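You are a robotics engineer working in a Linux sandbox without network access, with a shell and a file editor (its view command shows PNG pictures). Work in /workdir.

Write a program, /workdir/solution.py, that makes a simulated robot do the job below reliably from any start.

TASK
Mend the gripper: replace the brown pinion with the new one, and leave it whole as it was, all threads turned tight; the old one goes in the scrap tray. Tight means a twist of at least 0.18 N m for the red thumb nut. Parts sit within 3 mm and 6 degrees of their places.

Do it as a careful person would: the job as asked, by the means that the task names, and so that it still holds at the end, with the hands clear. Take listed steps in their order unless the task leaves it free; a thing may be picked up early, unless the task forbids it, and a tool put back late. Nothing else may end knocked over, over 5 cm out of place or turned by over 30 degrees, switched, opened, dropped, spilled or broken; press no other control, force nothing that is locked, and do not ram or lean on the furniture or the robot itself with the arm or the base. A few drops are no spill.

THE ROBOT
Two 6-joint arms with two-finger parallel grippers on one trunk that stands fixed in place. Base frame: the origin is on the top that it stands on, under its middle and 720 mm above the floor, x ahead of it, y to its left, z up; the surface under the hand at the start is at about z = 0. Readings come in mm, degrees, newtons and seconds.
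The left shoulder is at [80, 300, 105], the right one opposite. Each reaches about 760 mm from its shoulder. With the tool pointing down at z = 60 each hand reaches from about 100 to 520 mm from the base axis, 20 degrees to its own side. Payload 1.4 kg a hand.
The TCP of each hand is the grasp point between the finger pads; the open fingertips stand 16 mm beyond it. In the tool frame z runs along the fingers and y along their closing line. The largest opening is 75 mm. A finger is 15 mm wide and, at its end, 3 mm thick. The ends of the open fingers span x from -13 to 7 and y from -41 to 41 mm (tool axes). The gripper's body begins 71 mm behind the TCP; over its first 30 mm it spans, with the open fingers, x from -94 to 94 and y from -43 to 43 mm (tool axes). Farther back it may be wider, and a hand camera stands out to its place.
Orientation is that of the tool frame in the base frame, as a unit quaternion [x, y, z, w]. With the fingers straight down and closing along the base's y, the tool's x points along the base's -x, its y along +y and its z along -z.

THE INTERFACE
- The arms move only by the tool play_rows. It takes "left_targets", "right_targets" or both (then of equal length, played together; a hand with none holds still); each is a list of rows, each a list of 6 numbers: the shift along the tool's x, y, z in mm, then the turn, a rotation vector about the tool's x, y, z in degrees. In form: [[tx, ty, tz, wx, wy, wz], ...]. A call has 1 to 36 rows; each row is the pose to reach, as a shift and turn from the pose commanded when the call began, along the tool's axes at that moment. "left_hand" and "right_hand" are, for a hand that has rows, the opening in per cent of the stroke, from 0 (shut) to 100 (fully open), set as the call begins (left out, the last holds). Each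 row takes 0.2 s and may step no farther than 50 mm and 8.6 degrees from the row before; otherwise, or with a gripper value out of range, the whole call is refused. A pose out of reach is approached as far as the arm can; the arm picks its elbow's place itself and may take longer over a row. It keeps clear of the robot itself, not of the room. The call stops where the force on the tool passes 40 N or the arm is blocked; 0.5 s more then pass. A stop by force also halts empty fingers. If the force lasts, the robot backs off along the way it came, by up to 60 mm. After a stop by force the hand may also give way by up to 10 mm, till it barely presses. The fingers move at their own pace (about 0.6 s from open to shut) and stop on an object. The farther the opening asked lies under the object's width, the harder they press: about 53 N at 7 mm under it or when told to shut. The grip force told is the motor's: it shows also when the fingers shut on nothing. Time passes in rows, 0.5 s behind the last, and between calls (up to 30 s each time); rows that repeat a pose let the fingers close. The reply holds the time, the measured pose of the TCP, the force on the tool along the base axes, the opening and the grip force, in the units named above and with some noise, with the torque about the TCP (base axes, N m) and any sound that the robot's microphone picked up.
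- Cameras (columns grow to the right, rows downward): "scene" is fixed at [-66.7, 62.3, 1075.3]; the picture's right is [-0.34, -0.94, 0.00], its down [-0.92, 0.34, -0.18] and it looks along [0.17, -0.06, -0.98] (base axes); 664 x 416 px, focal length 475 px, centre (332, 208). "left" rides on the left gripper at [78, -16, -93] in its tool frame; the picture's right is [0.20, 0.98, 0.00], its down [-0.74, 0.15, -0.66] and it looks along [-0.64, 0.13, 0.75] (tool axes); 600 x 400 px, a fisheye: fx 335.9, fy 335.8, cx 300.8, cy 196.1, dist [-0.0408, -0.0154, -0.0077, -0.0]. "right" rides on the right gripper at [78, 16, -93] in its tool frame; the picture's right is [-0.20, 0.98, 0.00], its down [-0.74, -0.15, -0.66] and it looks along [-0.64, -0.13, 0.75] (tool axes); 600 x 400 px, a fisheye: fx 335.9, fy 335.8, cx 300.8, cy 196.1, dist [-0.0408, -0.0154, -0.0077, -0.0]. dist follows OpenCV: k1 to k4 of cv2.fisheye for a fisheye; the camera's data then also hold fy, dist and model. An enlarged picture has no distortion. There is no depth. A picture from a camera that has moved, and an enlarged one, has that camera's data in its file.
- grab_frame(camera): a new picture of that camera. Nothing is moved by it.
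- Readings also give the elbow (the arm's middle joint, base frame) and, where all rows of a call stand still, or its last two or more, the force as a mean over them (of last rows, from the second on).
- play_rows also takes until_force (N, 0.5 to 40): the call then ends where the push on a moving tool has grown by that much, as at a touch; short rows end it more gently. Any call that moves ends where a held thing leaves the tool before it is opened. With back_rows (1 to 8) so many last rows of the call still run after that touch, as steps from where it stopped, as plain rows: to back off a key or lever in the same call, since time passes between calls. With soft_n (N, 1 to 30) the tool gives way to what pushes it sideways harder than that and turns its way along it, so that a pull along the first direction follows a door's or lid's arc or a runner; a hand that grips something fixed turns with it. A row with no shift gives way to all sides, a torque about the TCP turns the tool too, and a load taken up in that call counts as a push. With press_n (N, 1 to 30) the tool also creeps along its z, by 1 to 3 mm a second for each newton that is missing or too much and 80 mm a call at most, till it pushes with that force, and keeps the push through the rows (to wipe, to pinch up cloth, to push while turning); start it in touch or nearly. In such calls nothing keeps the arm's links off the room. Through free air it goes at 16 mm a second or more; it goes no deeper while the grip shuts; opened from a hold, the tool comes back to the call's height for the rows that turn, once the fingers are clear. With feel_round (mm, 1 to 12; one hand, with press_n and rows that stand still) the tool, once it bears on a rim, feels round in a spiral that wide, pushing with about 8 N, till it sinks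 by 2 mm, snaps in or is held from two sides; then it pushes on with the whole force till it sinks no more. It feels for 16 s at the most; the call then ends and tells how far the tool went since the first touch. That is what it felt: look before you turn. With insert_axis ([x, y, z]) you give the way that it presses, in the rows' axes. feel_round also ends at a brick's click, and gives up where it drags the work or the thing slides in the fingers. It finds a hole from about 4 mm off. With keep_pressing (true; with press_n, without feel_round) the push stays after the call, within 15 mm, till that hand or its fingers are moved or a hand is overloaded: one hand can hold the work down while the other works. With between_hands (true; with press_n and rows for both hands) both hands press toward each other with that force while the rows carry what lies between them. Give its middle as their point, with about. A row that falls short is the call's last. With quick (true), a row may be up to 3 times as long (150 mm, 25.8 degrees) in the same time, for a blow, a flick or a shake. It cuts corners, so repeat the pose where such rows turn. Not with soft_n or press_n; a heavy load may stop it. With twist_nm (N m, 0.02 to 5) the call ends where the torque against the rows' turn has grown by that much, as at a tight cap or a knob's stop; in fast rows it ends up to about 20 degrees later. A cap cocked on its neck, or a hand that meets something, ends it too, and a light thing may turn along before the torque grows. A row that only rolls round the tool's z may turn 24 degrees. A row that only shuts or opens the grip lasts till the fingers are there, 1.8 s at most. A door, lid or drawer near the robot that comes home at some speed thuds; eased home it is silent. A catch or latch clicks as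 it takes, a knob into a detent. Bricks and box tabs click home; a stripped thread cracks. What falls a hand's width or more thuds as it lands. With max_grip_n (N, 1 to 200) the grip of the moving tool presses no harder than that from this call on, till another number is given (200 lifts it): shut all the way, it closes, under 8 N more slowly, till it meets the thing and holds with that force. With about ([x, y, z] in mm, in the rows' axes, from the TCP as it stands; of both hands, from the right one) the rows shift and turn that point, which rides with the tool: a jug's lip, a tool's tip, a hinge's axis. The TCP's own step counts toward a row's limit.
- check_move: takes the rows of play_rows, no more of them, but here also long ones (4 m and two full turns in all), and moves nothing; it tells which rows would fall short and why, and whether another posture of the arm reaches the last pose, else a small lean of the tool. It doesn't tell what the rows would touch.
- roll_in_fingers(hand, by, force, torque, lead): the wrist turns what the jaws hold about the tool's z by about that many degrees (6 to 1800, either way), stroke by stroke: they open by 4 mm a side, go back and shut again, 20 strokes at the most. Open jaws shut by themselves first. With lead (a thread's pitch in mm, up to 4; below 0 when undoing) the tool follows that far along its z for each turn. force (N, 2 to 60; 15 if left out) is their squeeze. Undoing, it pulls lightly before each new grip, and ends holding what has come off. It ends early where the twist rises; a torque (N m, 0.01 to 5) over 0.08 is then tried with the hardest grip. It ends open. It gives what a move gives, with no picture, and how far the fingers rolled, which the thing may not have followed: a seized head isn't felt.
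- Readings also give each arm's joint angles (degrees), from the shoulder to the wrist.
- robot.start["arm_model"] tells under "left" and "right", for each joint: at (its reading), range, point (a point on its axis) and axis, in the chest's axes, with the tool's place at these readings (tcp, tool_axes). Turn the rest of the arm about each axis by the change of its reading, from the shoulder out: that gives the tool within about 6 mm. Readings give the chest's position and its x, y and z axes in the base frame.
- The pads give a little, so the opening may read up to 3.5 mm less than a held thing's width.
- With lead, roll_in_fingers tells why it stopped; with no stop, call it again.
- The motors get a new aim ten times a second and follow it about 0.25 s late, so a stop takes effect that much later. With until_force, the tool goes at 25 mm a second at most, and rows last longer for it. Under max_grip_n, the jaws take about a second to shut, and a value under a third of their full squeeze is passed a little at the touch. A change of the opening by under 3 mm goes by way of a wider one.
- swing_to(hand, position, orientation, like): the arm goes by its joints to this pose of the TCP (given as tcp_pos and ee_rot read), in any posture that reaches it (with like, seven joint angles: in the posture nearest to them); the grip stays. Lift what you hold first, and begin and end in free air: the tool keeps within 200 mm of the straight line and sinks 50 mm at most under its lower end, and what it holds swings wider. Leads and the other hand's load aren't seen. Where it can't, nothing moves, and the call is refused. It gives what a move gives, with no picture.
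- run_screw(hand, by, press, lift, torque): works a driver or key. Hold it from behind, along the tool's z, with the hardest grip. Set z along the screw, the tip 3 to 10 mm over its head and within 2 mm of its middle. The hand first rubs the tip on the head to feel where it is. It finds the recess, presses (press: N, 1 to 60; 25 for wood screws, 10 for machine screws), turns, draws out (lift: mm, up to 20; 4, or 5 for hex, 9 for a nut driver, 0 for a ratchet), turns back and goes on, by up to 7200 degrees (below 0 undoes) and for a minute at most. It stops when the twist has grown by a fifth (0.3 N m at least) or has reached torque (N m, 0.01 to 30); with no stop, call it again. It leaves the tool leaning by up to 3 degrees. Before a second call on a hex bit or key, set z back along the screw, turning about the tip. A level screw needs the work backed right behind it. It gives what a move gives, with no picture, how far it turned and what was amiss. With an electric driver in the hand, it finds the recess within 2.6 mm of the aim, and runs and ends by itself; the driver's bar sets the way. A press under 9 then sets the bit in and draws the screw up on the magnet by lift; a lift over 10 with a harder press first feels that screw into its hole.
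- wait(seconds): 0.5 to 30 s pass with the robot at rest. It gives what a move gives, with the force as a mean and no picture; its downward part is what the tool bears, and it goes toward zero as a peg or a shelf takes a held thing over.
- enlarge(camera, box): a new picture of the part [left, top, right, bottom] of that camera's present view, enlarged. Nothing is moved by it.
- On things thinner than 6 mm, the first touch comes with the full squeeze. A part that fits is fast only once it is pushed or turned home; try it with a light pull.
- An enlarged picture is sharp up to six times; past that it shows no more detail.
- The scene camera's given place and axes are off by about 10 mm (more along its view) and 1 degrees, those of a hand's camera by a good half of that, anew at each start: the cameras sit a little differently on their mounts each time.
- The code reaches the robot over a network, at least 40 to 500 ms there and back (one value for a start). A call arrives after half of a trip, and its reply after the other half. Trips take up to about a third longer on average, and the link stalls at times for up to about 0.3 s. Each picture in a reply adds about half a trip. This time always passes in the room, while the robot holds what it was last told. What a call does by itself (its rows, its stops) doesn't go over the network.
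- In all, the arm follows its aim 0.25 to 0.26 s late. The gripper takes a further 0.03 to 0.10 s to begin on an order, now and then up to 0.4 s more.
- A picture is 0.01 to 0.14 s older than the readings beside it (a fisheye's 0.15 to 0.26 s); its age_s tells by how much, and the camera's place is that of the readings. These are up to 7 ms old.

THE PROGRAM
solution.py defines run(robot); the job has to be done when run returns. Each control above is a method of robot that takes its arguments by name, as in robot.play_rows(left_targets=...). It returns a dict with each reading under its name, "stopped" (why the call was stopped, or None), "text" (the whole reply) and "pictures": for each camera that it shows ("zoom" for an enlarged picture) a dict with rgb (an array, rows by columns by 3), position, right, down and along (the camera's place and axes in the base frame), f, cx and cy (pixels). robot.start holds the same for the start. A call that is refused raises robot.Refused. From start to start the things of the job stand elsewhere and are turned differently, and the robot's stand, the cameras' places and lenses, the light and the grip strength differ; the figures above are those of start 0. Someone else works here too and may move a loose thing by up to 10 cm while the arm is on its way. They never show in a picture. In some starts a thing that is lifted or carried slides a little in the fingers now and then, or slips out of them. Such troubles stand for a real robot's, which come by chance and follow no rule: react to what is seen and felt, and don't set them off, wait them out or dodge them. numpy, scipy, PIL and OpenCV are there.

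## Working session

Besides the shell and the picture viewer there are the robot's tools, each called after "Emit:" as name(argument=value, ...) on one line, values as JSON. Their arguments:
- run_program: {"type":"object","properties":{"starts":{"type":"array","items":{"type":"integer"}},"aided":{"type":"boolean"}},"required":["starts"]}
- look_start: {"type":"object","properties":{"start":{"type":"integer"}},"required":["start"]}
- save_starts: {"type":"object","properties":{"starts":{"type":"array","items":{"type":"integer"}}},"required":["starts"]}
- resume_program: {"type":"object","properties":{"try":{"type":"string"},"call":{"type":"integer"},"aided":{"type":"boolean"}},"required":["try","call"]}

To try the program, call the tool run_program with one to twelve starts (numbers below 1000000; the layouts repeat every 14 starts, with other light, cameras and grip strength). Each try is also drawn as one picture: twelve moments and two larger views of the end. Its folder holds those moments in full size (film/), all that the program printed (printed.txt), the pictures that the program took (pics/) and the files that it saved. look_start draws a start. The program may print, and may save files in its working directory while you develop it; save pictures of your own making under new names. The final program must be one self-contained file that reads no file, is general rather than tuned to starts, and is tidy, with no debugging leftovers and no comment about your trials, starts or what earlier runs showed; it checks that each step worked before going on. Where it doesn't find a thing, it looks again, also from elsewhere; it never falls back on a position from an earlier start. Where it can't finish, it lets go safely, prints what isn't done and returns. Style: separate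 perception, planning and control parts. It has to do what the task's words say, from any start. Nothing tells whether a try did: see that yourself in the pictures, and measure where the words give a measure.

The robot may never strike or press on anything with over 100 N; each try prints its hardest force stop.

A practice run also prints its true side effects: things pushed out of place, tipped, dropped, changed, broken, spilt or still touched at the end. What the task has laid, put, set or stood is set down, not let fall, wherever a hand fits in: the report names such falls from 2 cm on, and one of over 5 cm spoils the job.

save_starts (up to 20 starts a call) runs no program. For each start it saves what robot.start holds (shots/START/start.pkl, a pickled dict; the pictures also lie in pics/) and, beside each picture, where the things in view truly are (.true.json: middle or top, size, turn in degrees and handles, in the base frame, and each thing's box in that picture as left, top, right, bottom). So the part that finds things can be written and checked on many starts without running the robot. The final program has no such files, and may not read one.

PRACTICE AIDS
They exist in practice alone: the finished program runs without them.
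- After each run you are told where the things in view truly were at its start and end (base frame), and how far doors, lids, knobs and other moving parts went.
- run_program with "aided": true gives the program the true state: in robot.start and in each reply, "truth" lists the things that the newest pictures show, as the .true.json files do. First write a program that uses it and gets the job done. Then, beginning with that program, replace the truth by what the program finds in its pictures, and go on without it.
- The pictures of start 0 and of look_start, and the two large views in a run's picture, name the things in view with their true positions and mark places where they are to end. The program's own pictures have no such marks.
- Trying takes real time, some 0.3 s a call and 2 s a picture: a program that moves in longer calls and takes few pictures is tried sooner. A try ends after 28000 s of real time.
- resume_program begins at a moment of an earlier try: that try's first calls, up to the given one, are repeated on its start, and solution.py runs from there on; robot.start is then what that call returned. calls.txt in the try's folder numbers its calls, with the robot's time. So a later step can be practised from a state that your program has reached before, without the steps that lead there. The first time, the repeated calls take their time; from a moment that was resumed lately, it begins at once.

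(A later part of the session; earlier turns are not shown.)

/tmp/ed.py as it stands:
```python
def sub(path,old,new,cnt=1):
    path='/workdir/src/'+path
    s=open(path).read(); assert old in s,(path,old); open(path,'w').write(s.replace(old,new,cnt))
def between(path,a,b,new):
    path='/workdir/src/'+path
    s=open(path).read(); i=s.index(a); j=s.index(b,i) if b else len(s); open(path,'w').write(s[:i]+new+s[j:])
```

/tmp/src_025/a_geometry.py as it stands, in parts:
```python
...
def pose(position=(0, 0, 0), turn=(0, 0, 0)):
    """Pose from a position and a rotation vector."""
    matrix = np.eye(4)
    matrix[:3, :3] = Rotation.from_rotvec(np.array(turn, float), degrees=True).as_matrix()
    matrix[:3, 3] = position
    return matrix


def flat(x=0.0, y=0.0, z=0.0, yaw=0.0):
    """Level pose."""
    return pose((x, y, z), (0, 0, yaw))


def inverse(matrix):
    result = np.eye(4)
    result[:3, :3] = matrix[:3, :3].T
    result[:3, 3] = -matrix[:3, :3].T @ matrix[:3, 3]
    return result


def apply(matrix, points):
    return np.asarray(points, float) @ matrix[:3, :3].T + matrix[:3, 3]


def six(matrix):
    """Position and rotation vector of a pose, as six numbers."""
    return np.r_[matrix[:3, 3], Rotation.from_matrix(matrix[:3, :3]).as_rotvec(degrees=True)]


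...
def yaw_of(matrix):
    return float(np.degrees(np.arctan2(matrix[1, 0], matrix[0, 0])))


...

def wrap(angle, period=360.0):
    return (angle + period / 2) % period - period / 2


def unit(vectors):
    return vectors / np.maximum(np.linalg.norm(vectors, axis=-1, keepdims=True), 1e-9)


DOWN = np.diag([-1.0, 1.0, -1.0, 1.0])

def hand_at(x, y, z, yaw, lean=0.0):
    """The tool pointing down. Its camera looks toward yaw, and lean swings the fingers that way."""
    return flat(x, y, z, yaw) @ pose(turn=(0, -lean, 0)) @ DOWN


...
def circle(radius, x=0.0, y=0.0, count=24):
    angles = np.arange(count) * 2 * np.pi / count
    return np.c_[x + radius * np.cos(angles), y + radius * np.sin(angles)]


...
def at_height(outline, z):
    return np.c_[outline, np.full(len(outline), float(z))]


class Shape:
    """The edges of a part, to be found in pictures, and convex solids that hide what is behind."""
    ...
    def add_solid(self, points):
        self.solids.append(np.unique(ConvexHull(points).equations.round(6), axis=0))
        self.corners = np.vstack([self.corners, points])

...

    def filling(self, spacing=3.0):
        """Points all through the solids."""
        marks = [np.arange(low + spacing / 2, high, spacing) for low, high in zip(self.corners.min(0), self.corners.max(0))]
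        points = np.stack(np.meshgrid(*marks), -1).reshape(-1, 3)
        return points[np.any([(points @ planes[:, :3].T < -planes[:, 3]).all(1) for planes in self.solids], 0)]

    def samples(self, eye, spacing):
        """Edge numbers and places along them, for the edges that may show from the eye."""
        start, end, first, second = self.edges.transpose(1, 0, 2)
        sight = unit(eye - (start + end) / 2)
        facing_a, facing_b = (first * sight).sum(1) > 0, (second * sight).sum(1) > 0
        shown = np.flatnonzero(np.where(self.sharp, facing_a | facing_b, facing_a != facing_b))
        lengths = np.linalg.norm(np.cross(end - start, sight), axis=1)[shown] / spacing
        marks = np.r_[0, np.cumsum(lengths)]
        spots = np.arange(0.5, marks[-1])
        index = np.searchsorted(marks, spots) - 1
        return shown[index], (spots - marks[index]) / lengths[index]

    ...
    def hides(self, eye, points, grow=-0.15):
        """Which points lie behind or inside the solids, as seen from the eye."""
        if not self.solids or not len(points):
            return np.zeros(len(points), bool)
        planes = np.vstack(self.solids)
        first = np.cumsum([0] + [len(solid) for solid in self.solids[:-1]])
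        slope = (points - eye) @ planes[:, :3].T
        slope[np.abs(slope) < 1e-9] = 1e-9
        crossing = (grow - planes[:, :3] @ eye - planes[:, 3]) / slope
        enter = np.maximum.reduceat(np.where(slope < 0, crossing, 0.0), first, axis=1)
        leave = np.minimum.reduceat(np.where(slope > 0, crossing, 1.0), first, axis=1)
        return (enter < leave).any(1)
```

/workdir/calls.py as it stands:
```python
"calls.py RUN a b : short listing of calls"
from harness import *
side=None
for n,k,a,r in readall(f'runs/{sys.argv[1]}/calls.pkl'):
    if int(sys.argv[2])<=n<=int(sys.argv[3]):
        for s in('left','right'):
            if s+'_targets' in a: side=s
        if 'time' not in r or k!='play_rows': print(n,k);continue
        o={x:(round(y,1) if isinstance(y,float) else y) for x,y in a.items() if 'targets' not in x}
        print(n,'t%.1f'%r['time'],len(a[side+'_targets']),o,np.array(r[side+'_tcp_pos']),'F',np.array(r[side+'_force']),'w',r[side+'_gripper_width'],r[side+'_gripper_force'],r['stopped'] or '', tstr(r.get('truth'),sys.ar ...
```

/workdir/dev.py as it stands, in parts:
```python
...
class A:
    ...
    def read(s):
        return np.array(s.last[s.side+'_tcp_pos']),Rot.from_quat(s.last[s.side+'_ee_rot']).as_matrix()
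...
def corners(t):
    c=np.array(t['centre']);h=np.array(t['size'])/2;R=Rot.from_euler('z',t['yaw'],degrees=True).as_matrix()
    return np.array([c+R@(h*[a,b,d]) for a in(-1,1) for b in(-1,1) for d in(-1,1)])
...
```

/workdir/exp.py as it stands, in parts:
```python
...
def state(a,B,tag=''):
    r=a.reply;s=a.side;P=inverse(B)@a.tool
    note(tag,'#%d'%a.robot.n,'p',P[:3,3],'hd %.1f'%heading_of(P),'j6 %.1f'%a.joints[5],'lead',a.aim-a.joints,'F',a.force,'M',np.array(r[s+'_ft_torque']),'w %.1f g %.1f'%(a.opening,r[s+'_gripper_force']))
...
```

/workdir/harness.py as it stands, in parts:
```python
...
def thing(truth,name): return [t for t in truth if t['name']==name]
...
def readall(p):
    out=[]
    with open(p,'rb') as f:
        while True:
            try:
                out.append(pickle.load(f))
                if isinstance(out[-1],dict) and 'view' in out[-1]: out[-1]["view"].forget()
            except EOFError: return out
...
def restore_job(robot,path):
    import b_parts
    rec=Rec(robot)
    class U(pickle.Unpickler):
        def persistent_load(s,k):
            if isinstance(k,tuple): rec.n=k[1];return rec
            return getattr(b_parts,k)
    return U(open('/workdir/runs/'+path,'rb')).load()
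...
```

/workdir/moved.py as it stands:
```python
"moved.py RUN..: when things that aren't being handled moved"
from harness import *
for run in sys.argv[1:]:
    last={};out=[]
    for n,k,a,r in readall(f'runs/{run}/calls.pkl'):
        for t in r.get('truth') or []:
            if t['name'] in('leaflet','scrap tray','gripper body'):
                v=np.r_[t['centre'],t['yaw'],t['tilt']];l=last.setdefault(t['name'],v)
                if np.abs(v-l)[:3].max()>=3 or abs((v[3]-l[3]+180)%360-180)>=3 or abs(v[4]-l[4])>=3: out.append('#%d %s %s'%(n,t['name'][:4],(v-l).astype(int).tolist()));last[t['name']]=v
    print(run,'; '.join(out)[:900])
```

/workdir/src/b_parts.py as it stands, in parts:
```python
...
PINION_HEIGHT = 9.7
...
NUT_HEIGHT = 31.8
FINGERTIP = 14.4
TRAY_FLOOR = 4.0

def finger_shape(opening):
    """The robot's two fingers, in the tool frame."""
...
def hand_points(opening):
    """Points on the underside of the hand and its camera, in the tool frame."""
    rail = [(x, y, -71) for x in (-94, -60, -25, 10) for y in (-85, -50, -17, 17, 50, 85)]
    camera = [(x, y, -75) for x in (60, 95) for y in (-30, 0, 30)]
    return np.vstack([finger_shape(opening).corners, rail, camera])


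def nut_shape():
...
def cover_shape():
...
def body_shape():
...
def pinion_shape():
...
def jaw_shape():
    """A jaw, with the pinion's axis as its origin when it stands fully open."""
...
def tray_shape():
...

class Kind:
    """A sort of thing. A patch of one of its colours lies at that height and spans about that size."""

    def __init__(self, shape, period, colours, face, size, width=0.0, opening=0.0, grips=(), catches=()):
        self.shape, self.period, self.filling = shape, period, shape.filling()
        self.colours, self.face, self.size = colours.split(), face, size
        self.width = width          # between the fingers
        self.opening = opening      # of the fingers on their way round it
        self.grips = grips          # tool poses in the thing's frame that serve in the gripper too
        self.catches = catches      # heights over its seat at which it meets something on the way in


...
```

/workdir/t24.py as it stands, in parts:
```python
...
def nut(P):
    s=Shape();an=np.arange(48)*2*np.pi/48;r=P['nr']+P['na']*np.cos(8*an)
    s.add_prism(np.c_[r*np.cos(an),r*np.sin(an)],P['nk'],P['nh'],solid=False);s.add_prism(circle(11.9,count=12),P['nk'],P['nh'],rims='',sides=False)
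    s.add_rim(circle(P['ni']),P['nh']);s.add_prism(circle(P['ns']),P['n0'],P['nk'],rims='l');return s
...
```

View /tmp/m.png

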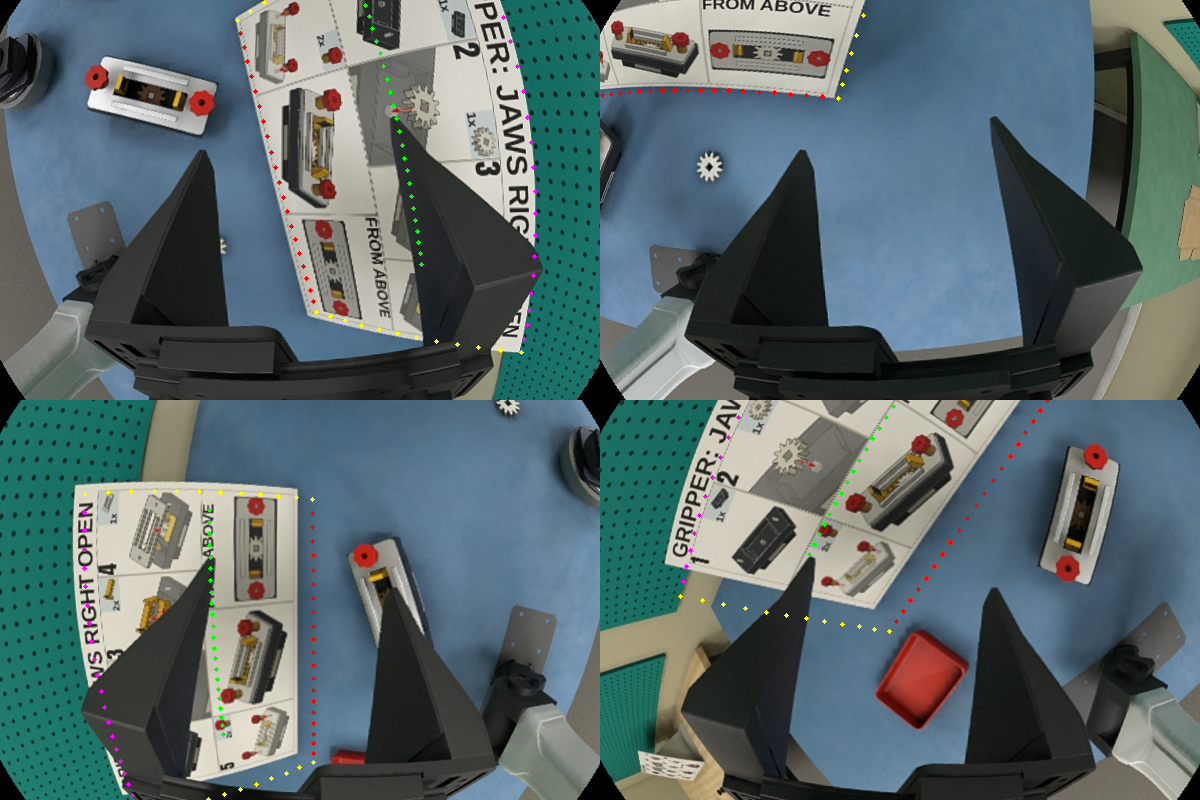

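```bash
cd /workdir; cat > t28.py <<'E'
from harness import *
from tools import *
import k_job,glob
R=type('R',(),{'start':{},'Refused':Exception})()
for run in sorted(glob.glob('runs/025_*')):
    n=sorted(int(p.split('/st')[-1][:-4]) for p in glob.glob(run+'/st*.pkl'))[1]
    job=restore_job(R,run[5:]+'/st%d.pkl'%n);s=job.site;tr={}
    for m,_,_,r in readall(run+'/calls.pkl')[:n]:
        for t in r.get('truth') or []: tr.setdefault(t['name'],[]).append(t)
    e=lambda th,name:np.r_[th.pose[:2,3]-tr[name][-1]['centre'][:2],wrap(yaw_of(th.pose)-tr[name][-1]['yaw'],90)].round(0)
    print(run[-2:],job.main.arm.side[0],'body',e(s.body,'gripper body'),'tray',e(s.tray,'scrap tray'),'new',e(s.new,'new pinion'),'leaflet',tr['leaflet'][0]['centre'][:2],tr['leaflet'][-1]['centre'][:2],job.main.arm.calibration.state[:11].round(1))
E
python t28.py; python calls.py 025_start21 470 490 leaflet; grep -n "^==" runs/025_start21/log.txt | cut -c1-80
```

```text
14 r body [3. 5. 1.] tray [-1. 15.  3.] new [-5. -2.  1.] leaflet [486.0, -97.0] [486.0, -97.0] [-1.9 -0.3  0.   0.   0.4 -0.6 -0.5 -1.4 -0.2  0.5  0.1]
17 r body [-9. -2.  1.] tray [-8.  1.  0.] new [-14.  -7.   1.] leaflet [535.0, -217.0] [535.0, -217.0] [-3.1 -0.1 -0.2 -0.   0.2  0.3  1.8  0.  -3.1  0.7  0.1]
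18 r body [-0.  3.  0.] tray [-5. 10.  1.] new [  3.   2. -29.] leaflet [451.0, -411.0] [451.0, -411.0] [-2.7 -0.  -0.3 -0.  -0.3 -0.1  0.1 -1.6  0.3 -0.2 -0.1]
19 l body [ 3. -1. -0.] tray [-3.  6. -1.] new [-14.   6. -31.] leaflet [519.0, 277.0] [519.0, 277.0] [-2.8  0.1  0.5 -0.   0.1 -1.   0.7  0.2 -0.4 -0.4 -0. ]
20 r body [-3. -3. -1.] tray [11.  5.  0.] new [ 3. 10. -1.] leaflet [397.0, -228.0] [397.0, -228.0] [-2.5  0.1 -0.4  0.  -0.6  0.3  0.6 -0.3  4.1  0.1 -0. ]
21 l body [24. -6. -0.] tray [40.  1. -0.] new [ 18.  -5. -31.] leaflet [472.0, 328.0] [472.0, 328.0] [-0.4  1.1 -0.4 -0.   0.3 -1.  -5.4 -1.1 -2.7 -0.3  0. ]
22 r body [-10.   3.   1.] tray [-9.  3.  0.] new [-10.  -4.  31.] leaflet [482.0, -109.0] [482.0, -109.0] [-2.2 -0.5 -1.  -0.   0.6  0.5  1.4  0.4 -1.4 -0.1 -0. ]
23 r body [ 2. -3.  0.] tray [ 7. -0.  0.] new [ 0.  4. 16.] leaflet [419.0, -292.0] [419.0, -292.0] [-0.3  0.4 -1.  -0.   0.5  0.4 -1.6 -0.3 -1.5  0.4  0. ]
24 r body [-6. -3. -0.] tray [-5.  3. -0.] new [-6. -4. 32.] leaflet [381.0, -438.0] [381.0, -438.0] [-4.5  0.8 -1.1  0.   0.5 -0.6  1.5 -0.7 -0.  -0.  -0. ]
25 l body [-14.  -2.   0.] tray [-11.  -1.  -1.] new [-13.  -9. -14.] leaflet [430.0, 294.0] [430.0, 294.0] [-4.2  0.  -1.   0.   0.1  0.4  2.4 -0.7  3.1 -0.2 -0. ]
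27 l body [11.  1.  2.] tray [12.  7.  1.] new [ 4. -4.  1.] leaflet [501.0, 312.0] [501.0, 312.0] [-3.   0.3  0.4  0.   0.3 -1.4 -1.   1.  -2.4  0.1  0. ]
40 l body [ 1. -2. -0.] tray [ 2.  3. -1.] new [ 2.  0. 29.] leaflet [487.0, 369.0] [487.0, 369.0] [-3.7  0.1  0.3 -0.  -0.  -0.7  0.4 -1.2 -0.2 -0.1 -0.1]
470 t739.8 5 {} [228.5 264.8  94.5] F [ 0.1 -1.3 -1.7] w 21.0 0.0  leaf 473,329,133 y-81
471 t740.9 2 {} [228.8 264.3 111.6] F [-0.6  0.4 -1.5] w 21.0 0.0  leaf 473,329,133 y-81
472 enlarge
473 check_move
474 check_move
475 t746.0 14 {'left_hand': 37.3} [283.  377.9  86.1] F [-2.3 -2.7 -1. ] w 27.9 0.1  leaf 473,329,133 y-81
476 enlarge
477 grab_frame
478 check_move
479 t749.0 3 {'left_hand': 37.3} [345.9 363.4  88. ] F [-2.   1.3  0.1] w 27.9 0.0  leaf 473,329,133 y-81
480 enlarge
481 t751.1 4 {} [342.1 362.3  71.3] F [1.  0.  4.7] w 27.7 0.0  leaf 476,330,133 y-82
482 t752.2 2 {} [343.7 362.3  69.2] F [-1.3  0.5  4.4] w 27.7 0.0  leaf 478,330,133 y-82
483 t753.3 2 {} [344.7 362.2  67.7] F [-2.8  0.6  2.3] w 27.7 0.0  leaf 479,330,133 y-82
484 t754.4 2 {} [343.9 362.2  67. ] F [3.1 1.4 1.7] w 27.9 0.1  leaf 479,330,133 y-82
485 t756.0 5 {} [343.9 362.3  55.7] F [-0.8 -0.6  4.2] w 27.9 0.0  leaf 485,331,133 y-83
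486 t757.1 2 {} [342.7 362.1  51.8] F [-1.2  1.3  4.5] w 27.7 0.0  leaf 487,331,133 y-83
487 t758.4 3 {'max_grip_n': 40, 'left_hand': 0.0} [343.1 362.5  51.2] F [-2.7 -0.4  0.8] w 13.9 36.6  leaf 487,331,133 y-83
488 t760.1 5 {} [343.5 363.   65.6] F [-1.1 -0.3 -3. ] w 13.9 36.8  leaf 487,331,133 y-83
489 enlarge
490 check_move
1:== #0 t0 real0 cpu0 mem93 find the gripper, the new pinion and the tray | body
113:== #69 t116 real212 cpu39 mem200 make room round the gripper | body 246,227,
114:== #69 t116 real212 cpu39 mem200 take out the thumb nut | body 246,227,31 y-
163:== #160 t293 real512 cpu49 mem200 take out the thumb nut | body 246,227,31 y
212:== #251 t463 real754 cpu57 mem200 take out the cover | body 246,227,31 y-60;
227:== #283 t505 real803 cpu60 mem200 take out the jaw | body 246,227,31 y-60; p
242:== #314 t545 real851 cpu62 mem205 take out the jaw | body 246,227,31 y-60; p
258:== #347 t585 real894 cpu65 mem205 take the brown pinion to the tray | body 2
276:== #382 t630 real946 cpu69 mem205 put in the new pinion | body 246,227,31 y-
305:== #431 t692 real1015 cpu74 mem205 put in the jaw | body 246,227,31 y-60; pi
330:== #472 t741 real1078 cpu79 mem205 put in the jaw | body 246,227,31 y-60; pi
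362:== #515 t794 real1148 cpu86 mem205 put in the cover | body 246,227,31 y-60; 
389:== #552 t843 real1216 cpu91 mem205 put in the thumb nut | body 246,227,31 y-
516:== #727 t1105 real1643 cpu103 mem205 put in the thumb nut | body 245,227,31 
```

```bash
cd /workdir; for s in 14 17 18 19 21 22 24 25 40; do python - $s <<'E'
import sys,re
L=open(f'/workdir/runs/025_start{sys.argv[1]}/log.txt').read().split('\n');seq=[];st=''
for l in L+['==']:
    if l.startswith('=='):
        if seq and 'put in' in st: print(sys.argv[1],' '.join(seq[-11:]))
        seq=[];st=l
    m=re.match(r'   press (-?\d+) twist ([-\d.]+).*body \S+ y(-?\d+)',l)
    if m: seq.append('%s:%s/%s'%(m[1],m[2][1:],m[3]))
E
done; sed -n 540,600p runs/025_start21/log.txt | grep -v check_move | sed 's/pini[^;]*;//g; s/jaw [^;]*;//g; s/\[[^]]*\] \[[^]]*\] \[[^]]*\]//' | cut -c1-150 | awk 'NR<22'
```

```text
14 -79:.04/-5 -91:0.01/-5 -103:0.01/-5 -115:0.01/-5 -127:.01/-5 -139:.02/-5 -151:.15/-5 -154:.24/-5 -158:.26/-5 -162:.30/-5 -165:.36/-5
14 -103:.02/-5 -115:.02/-5 -127:.03/-5 -139:.07/-5 -151:.14/-5 -154:.14/-5 -158:.23/-5 -162:.22/-5 -165:.28/-5 -168:.34/-5 -172:.46/-5
17 -103:.04/-54 -115:.11/-54 -127:.17/-54 -130:.11/-54 -134:.17/-54 -138:.18/-54 -141:.20/-54 -144:.25/-54 -148:.33/-54 -152:.31/-54 -155:.37/-54
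17 -55:.01/-57 -67:.09/-57 -79:.06/-57 -91:.01/-57 -103:0.02/-57 -115:.05/-57 -127:.12/-57 -139:.21/-57 -142:.27/-57 -146:.36/-57 -150:.54/-57
18 -79:.01/-116 -91:.02/-116 -103:.03/-116 -115:.05/-116 -127:.05/-116 -139:.15/-116 -142:.18/-116 -146:.26/-116 -150:.33/-117 -153:.29/-117 -156:.35/-117
18 -43:.07/-117 -55:.06/-117 -67:.05/-117 -79:.05/-117 -91:.04/-117 -103:.04/-117 -115:.10/-117 -127:.10/-117 -139:.27/-117 -142:.35/-117 -146:.35/-117
19 -91:.02/-110 -103:.07/-110 -115:.05/-110 -127:.05/-110 -139:.11/-110 -151:.20/-110 -154:.22/-110 -158:.29/-110 -162:.30/-110 -165:.29/-110 -168:.39/-110
19 -55:.09/-110 -67:.07/-110 -79:.06/-110 -91:.08/-110 -103:.07/-110 -115:.08/-110 -127:.07/-110 -139:.12/-110 -151:.27/-110 -154:.37/-110 -158:.43/-110
21 -112:.07/-60 -124:.01/-60 -136:.07/-60 -148:.11/-60 -160:.21/-60 -163:.29/-60 -166:.28/-61 -170:.34/-61 -4:.20/-61 -7:.28/-61 -10:.48/-61
21 -93:.04/-73 -105:.02/-73 -117:.04/-73 -129:0.01/-73 -141:.00/-73 -153:.04/-73 -165:.16/-73 -168:.13/-73 -4:.33/-73 -7:.35/-73 -10:.39/-73
22 -43:.02/-52 -55:.06/-52 -67:.08/-52 -79:.04/-52 -91:.05/-52 -103:.09/-52 -115:.10/-52 -127:.13/-52 -139:.28/-52 -142:.36/-52 -146:.45/-52
22 -79:.08/-52 -91:.03/-52 -103:.04/-52 -115:.06/-52 -127:.10/-52 -139:.17/-52 -142:.21/-52 -146:.27/-52 -150:.29/-52 -153:.35/-52 -156:.39/-52
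24 -67:.05/-34 -79:.03/-34 -91:0.00/-34 -103:.02/-34 -115:.04/-34 -127:.09/-34 -139:.17/-34 -142:.18/-34 -146:.28/-34 -150:.39/-34 -153:.33/-34
24 -55:.03/-34 -67:.03/-34 -79:.02/-34 -91:.02/-34 -103:.04/-34 -115:.09/-34 -127:.12/-34 -139:.27/-34 -142:.29/-34 -146:.34/-34 -150:.44/-34
40 -93:.09/-55 -105:.06/-55 -117:.14/-55 -120:.12/-55 -124:.12/-55 -136:.18/-55 -140:.22/-55 -143:.27/-55 -146:.30/-55 -150:.34/-55 -154:.38/-56
40 -79:0.03/-56 -91:.01/-56 -4:.01/-56 -7:.04/-56 -19:.04/-56 -31:.03/-56 -43:.21/-56 -46:.23/-56 -50:.27/-56 -54:.35/-56 -57:.38/-56
   stroke -112 rise 5.69 [ 0.3  -1.07  0.05 -0.35  0.27  0.  ] w 24.8 tw 0.08 t 1136.8 body 245,227,31 y-61; nut 217,278,75 y-172; nut 273,176,69 y-14
   hold [-1.45  1.01 -1.21  0.19  0.4  -0.  ]
   stroke -180 rise 5.19 [-0.02 -1.42  0.78 -0.35  0.31  0.  ] w 23.5 tw 0.08 t 1148.6 body 245,227,31 y-61; nut 217,278,74 y14; nut 273,177,69 y-141
   hold [ 0.71  2.33 -0.41  0.15  0.02 -0.  ]
   stroke -180 rise 4.69 [-0.43 -0.23  0.42  0.43 -0.17  0.  ] w 23.3 tw 0.00 t 1159.9 body 244,228,31 y-63; nut 217,279,74 y-165; nut 270,176,69 y-14
  #767 track s0.76 n457 [ 1.95  0.69  0.32  0.29 -0.23 -1.47]
   hold [-0.23 -0.66 -0.09 -0.05 -0.11 -0.  ]
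   stroke -225 rise 4.06 [ 0.1   0.51  0.49  0.84 -0.   -0.  ] w 25.0 tw 0.03 t 1172.0 body 242,228,31 y-65; nut 217,280,73 y-28; nut 266,175,69 y-144
   hold [ 0.16  0.06  0.67 -0.01  0.09 -0.  ]
   stroke -225 rise 3.44 [-0.23 -1.38  0.89  0.14 -0.05 -0.  ] w 25.0 tw 0.04 t 1183.4 body 242,228,31 y-66; nut 217,281,72 y108; nut 266,175,69 y-145
   hold [ 0.21 -1.2  -0.07 -0.11  0.2   0.  ]
   stroke -225 rise 2.81 [-0.39 -1.64  2.01 -0.25 -0.14 -0.  ] w 25.0 tw 0.04 t 1196.8 body 242,228,31 y-66; nut 217,281,72 y-116; nut 266,175,69 y-14
  #782 track s0.71 n691 [ 1.21  1.86  0.36 -0.44  0.13 -2.8 ]
  #782 fitted thumb nut s0.80 n117 [ 0.08  0.03  1.64 -0.05  0.28 -5.03]
   hold [-0.45  1.05  0.19  0.17  0.03 -0.  ]
   stroke -180 rise 2.31 [-0.41  1.53  1.01  0.52 -0.31  0.  ] w 23.3 tw 0.05 t 1209.7 body 240,228,31 y-67; nut 218,281,71 y63; nut 263,175,69 y-146
   hold [-0.8   0.02 -0.97 -0.32  0.35  0.  ]
   stroke -180 rise 1.81 [-0.59  0.11 -0.24  0.54 -0.12  0.  ] w 23.3 tw 0.02 t 1219.9 body 240,228,31 y-67; nut 217,281,71 y-118; nut 263,175,69 y-14
  #792 track s0.73 n402 [ 1.04  1.39 -0.28  0.26 -0.06 -1.38]
   hold [ 0.67  0.2   0.77 -0.14 -0.26 -0.  ]
   stroke -180 rise 1.31 [-0.4  -0.5   1.37  0.33 -0.16  0.  ] w 23.1 tw 0.10 t 1230.9 body 235,229,31 y-73; nut 217,284,70 y62; nut 252,173,69 y-152
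```

```bash
cd /workdir
python - <<'E'
import sys;sys.path.insert(0,'/tmp')
from ed import *
# ---------------- geometry
sub('a_geometry.py','''def wrap(angle''','''def angle_between(first, second):
    return float(np.linalg.norm(six(inverse(first) @ second)[3:]))


def wrap(angle''')
sub('a_geometry.py','''DOWN = np.diag''','''def facing(position, direction):
    """A pose whose z points in a direction."""
    x = unit(np.cross(direction, np.eye(3)[np.argmin(np.abs(direction))]))
    matrix = pose(position)
    matrix[:3, :3] = np.c_[x, np.cross(unit(direction), x), unit(direction)]
    return matrix


DOWN = np.diag''')
between('a_geometry.py','    def filling(','    def samples(','''    def filling(self, spacing):
        """Points all through the solids."""
        marks = [np.arange(low + spacing / 2, high, spacing) for low, high in zip(self.corners.min(0), self.corners.max(0))]
        points = np.stack(np.meshgrid(*marks), -1).reshape(-1, 3)
        return points[self.contains(points)]

    def _planes(self):
        """The faces of all solids, and the number of each solid's first one."""
        return np.vstack(self.solids), np.cumsum([0] + [len(solid) for solid in self.solids[:-1]])

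    def contains(self, points, grow=0.0):
        """Which points lie in the solids."""
        if not self.solids:
            return np.zeros(len(points), bool)
        planes, first = self._planes()
        return (np.maximum.reduceat(points @ planes[:, :3].T + planes[:, 3], first, axis=1) < grow).any(1)

''')
sub('a_geometry.py','''        planes = np.vstack(self.solids)
        first = np.cumsum([0] + [len(solid) for solid in self.solids[:-1]])
        slope''','''        planes, first = self._planes()
        slope''')
# ---------------- parts
sub('b_parts.py','''    """Points on the underside of the hand and its camera, in the tool frame."""''','''    """Points on the underside of the hand, its camera and the wrist, in the tool frame."""''')
sub('b_parts.py','''    return np.vstack([finger_shape(opening).corners, rail, camera])''','''    wrist = [at_height(circle(65, -44, count=8), z) for z in (-170, -240)]
    return np.vstack([finger_shape(opening).corners, rail, camera, *wrist])''')
between('b_parts.py','class Kind:',None,'''def leaflet_shape():
    """The stand that shows how the gripper is built: x points back from the middle of its front edge."""
    shape = Shape()
    shape.add_solid(np.array([(x, y, z) for x, z in ((0, 0), (135, 265), (193, 0)) for y in (-210, 210)]))
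    return shape


def pinches(middle, direction, width):
    """Tool poses all round a line along which the fingertips can close on a thing, each with that width."""
    line = facing(middle, np.array(direction, float)) @ pose(turn=(90, 0, 0))
    return [(line @ pose(turn=(0, roll, 0)) @ flat(0, 0, -PAD, flip), width)
            for roll in np.arange(0, 360, 7.5) for flip in (0, 180)]


def pinches_round(height, angles, width):
    """The same across something round."""
    return [pinch for angle in angles for pinch in pinches((0, 0, height), flat(yaw=angle)[:3, 0], width)]


class Kind:
    """A sort of thing. A patch of one of its colours lies at that height and spans about that size."""

    def __init__(self, shape, period, colours, face, size, width=0.0, spare=0.0, grips=(), catches=(), other_grips=()):
        self.shape, self.period = shape, period
        self.colours, self.face, self.size = colours.split(), face, size
        self.width = width          # between the fingers
        self.spare = spare          # opening beyond the width, on the fingers' way round it
        self.grips = grips          # tool poses in the thing's frame that serve in the gripper too
        self.catches = catches      # heights over its seat at which it meets something on the way in
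        self.other_grips = other_grips      # with their widths, for however it lies
        self.middle = (shape.corners.max(0) + shape.corners.min(0)) / 2
        self.radius = np.linalg.norm(shape.corners - self.middle, axis=1).max()
        self.filling = shape.filling(self.radius / 18)


LEAFLET = leaflet_shape()
BODY = Kind(body_shape(), 180, "grey dark", 40, (144, 72))
TRAY = Kind(tray_shape(), 180, "red", 22, (132, 92))
NUT = Kind(nut_shape(), 45, "red", 28, (27, 25), 24, 18,
           [hand_at(0, 0, 36, yaw) for yaw in range(0, 360, 15)], (2.0,),
           pinches_round(26.5, range(0, 45, 15), 24))
COVER = Kind(cover_shape(), 360, "grey white", 8, (140, 62), 45, 9,
             [hand_at(0, 0, 24.5, yaw) for yaw in (0, 180)], (30.5, 15.9),
             pinches((0, 0, 13), (0, 1, 0), 45) + pinches((0, 0, 4), (0, 1, 0), 58)
             + pinches((0, 20, 8.3), (0, 0, 1), 16) + pinches((0, -20, 8.3), (0, 0, 1), 16))
JAW = Kind(jaw_shape(), 360, "yellow", 20, (60, 40), 14.5, 13.5,
           [hand_at(-34, 1.5, 48.4, yaw) for yaw in (180, 0)], (16.7, 9.6),
           pinches((-34, 1.5, 37.4), (0, 1, 0), 14.5) + pinches((-35, 1.5, 24), (0, 1, 0), 14.5)
           + pinches((-12, 20.6, 11), (0, 1, 0), 14.5) + pinches((-12, 22, 8.1), (0, 0, 1), 16)
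           + pinches((-12.2, 21, 10), (1, 0, 0), 55) + pinches((-35, 1.5, 21), (1, 0, 0), 9))
NEW_PINION, OLD_PINION = (Kind(pinion_shape(), 90, colour, 8, (36, 34), 34, 9,
                               [hand_at(0, 0, 16.8, yaw) for yaw in (75, 105, 255, 285)], (9.8,),
                               pinches_round(PINION_HEIGHT / 2, (15, 45, 75), 34))
                          for colour in ("white", "brown"))
''')
sub('b_parts.py','FINGERTIP = 14.4\n','PAD = 11.0      # along the tool\'s z, the middle of the fingertips\' hold\n')
E
grep -n "FINGERTIP\|kind.opening\|\.opening" src/*.py | grep -v "arm.opening\|self.opening" | cut -c1-150; python -c "
from harness import *
from b_parts import *
for k in (NUT,COVER,JAW,NEW_PINION,BODY,TRAY): print(len(k.filling),k.radius,len(k.other_grips))
g=JAW.other_grips[0][0];print(g,apply(g,(0,0,11)))"
```

```text
src/i_handling.py:126:        grip = self.planner.choose(options, part.kind.opening, self.HOVER, self.site.body)
src/i_handling.py:143:            arm.grip(part.kind.opening + 6)
src/i_handling.py:160:                return self.planner.reachable(self.site.body.pose @ part.seat @ grip, self.HOVER, part.kind.opening)
src/i_handling.py:166:        grip = inverse(part.seat) @ self.approach(site.body, lambda: part.seat @ self.grip_in_body(part), part.kind.opening)
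src/i_handling.py:177:        opening, turns = part.kind.opening, range(0, 360, part.kind.period)
src/i_handling.py:196:        grip = self.approach(body, lambda: cover.seat @ self.grip_in_body(cover), cover.kind.opening)
src/j_screwing.py:60:        handler.approach(self.site.body, lambda: nut.seat @ handler.grip_in_body(nut), NUT.opening)
6112 19.8600100704909 288
816 74.23404626584758 384
1187 40.26469265994712 576
6220 18.05537316147191 288
2930 78.24394545266745 0
616 75.1398695766768 0
[[  0.   -0.    1.  -45. ]
 [  0.    1.    0.    1.5]
 [ -1.    0.    0.   37.4]
 [  0.    0.    0.    1. ]] [-34.    1.5  37.4]
```

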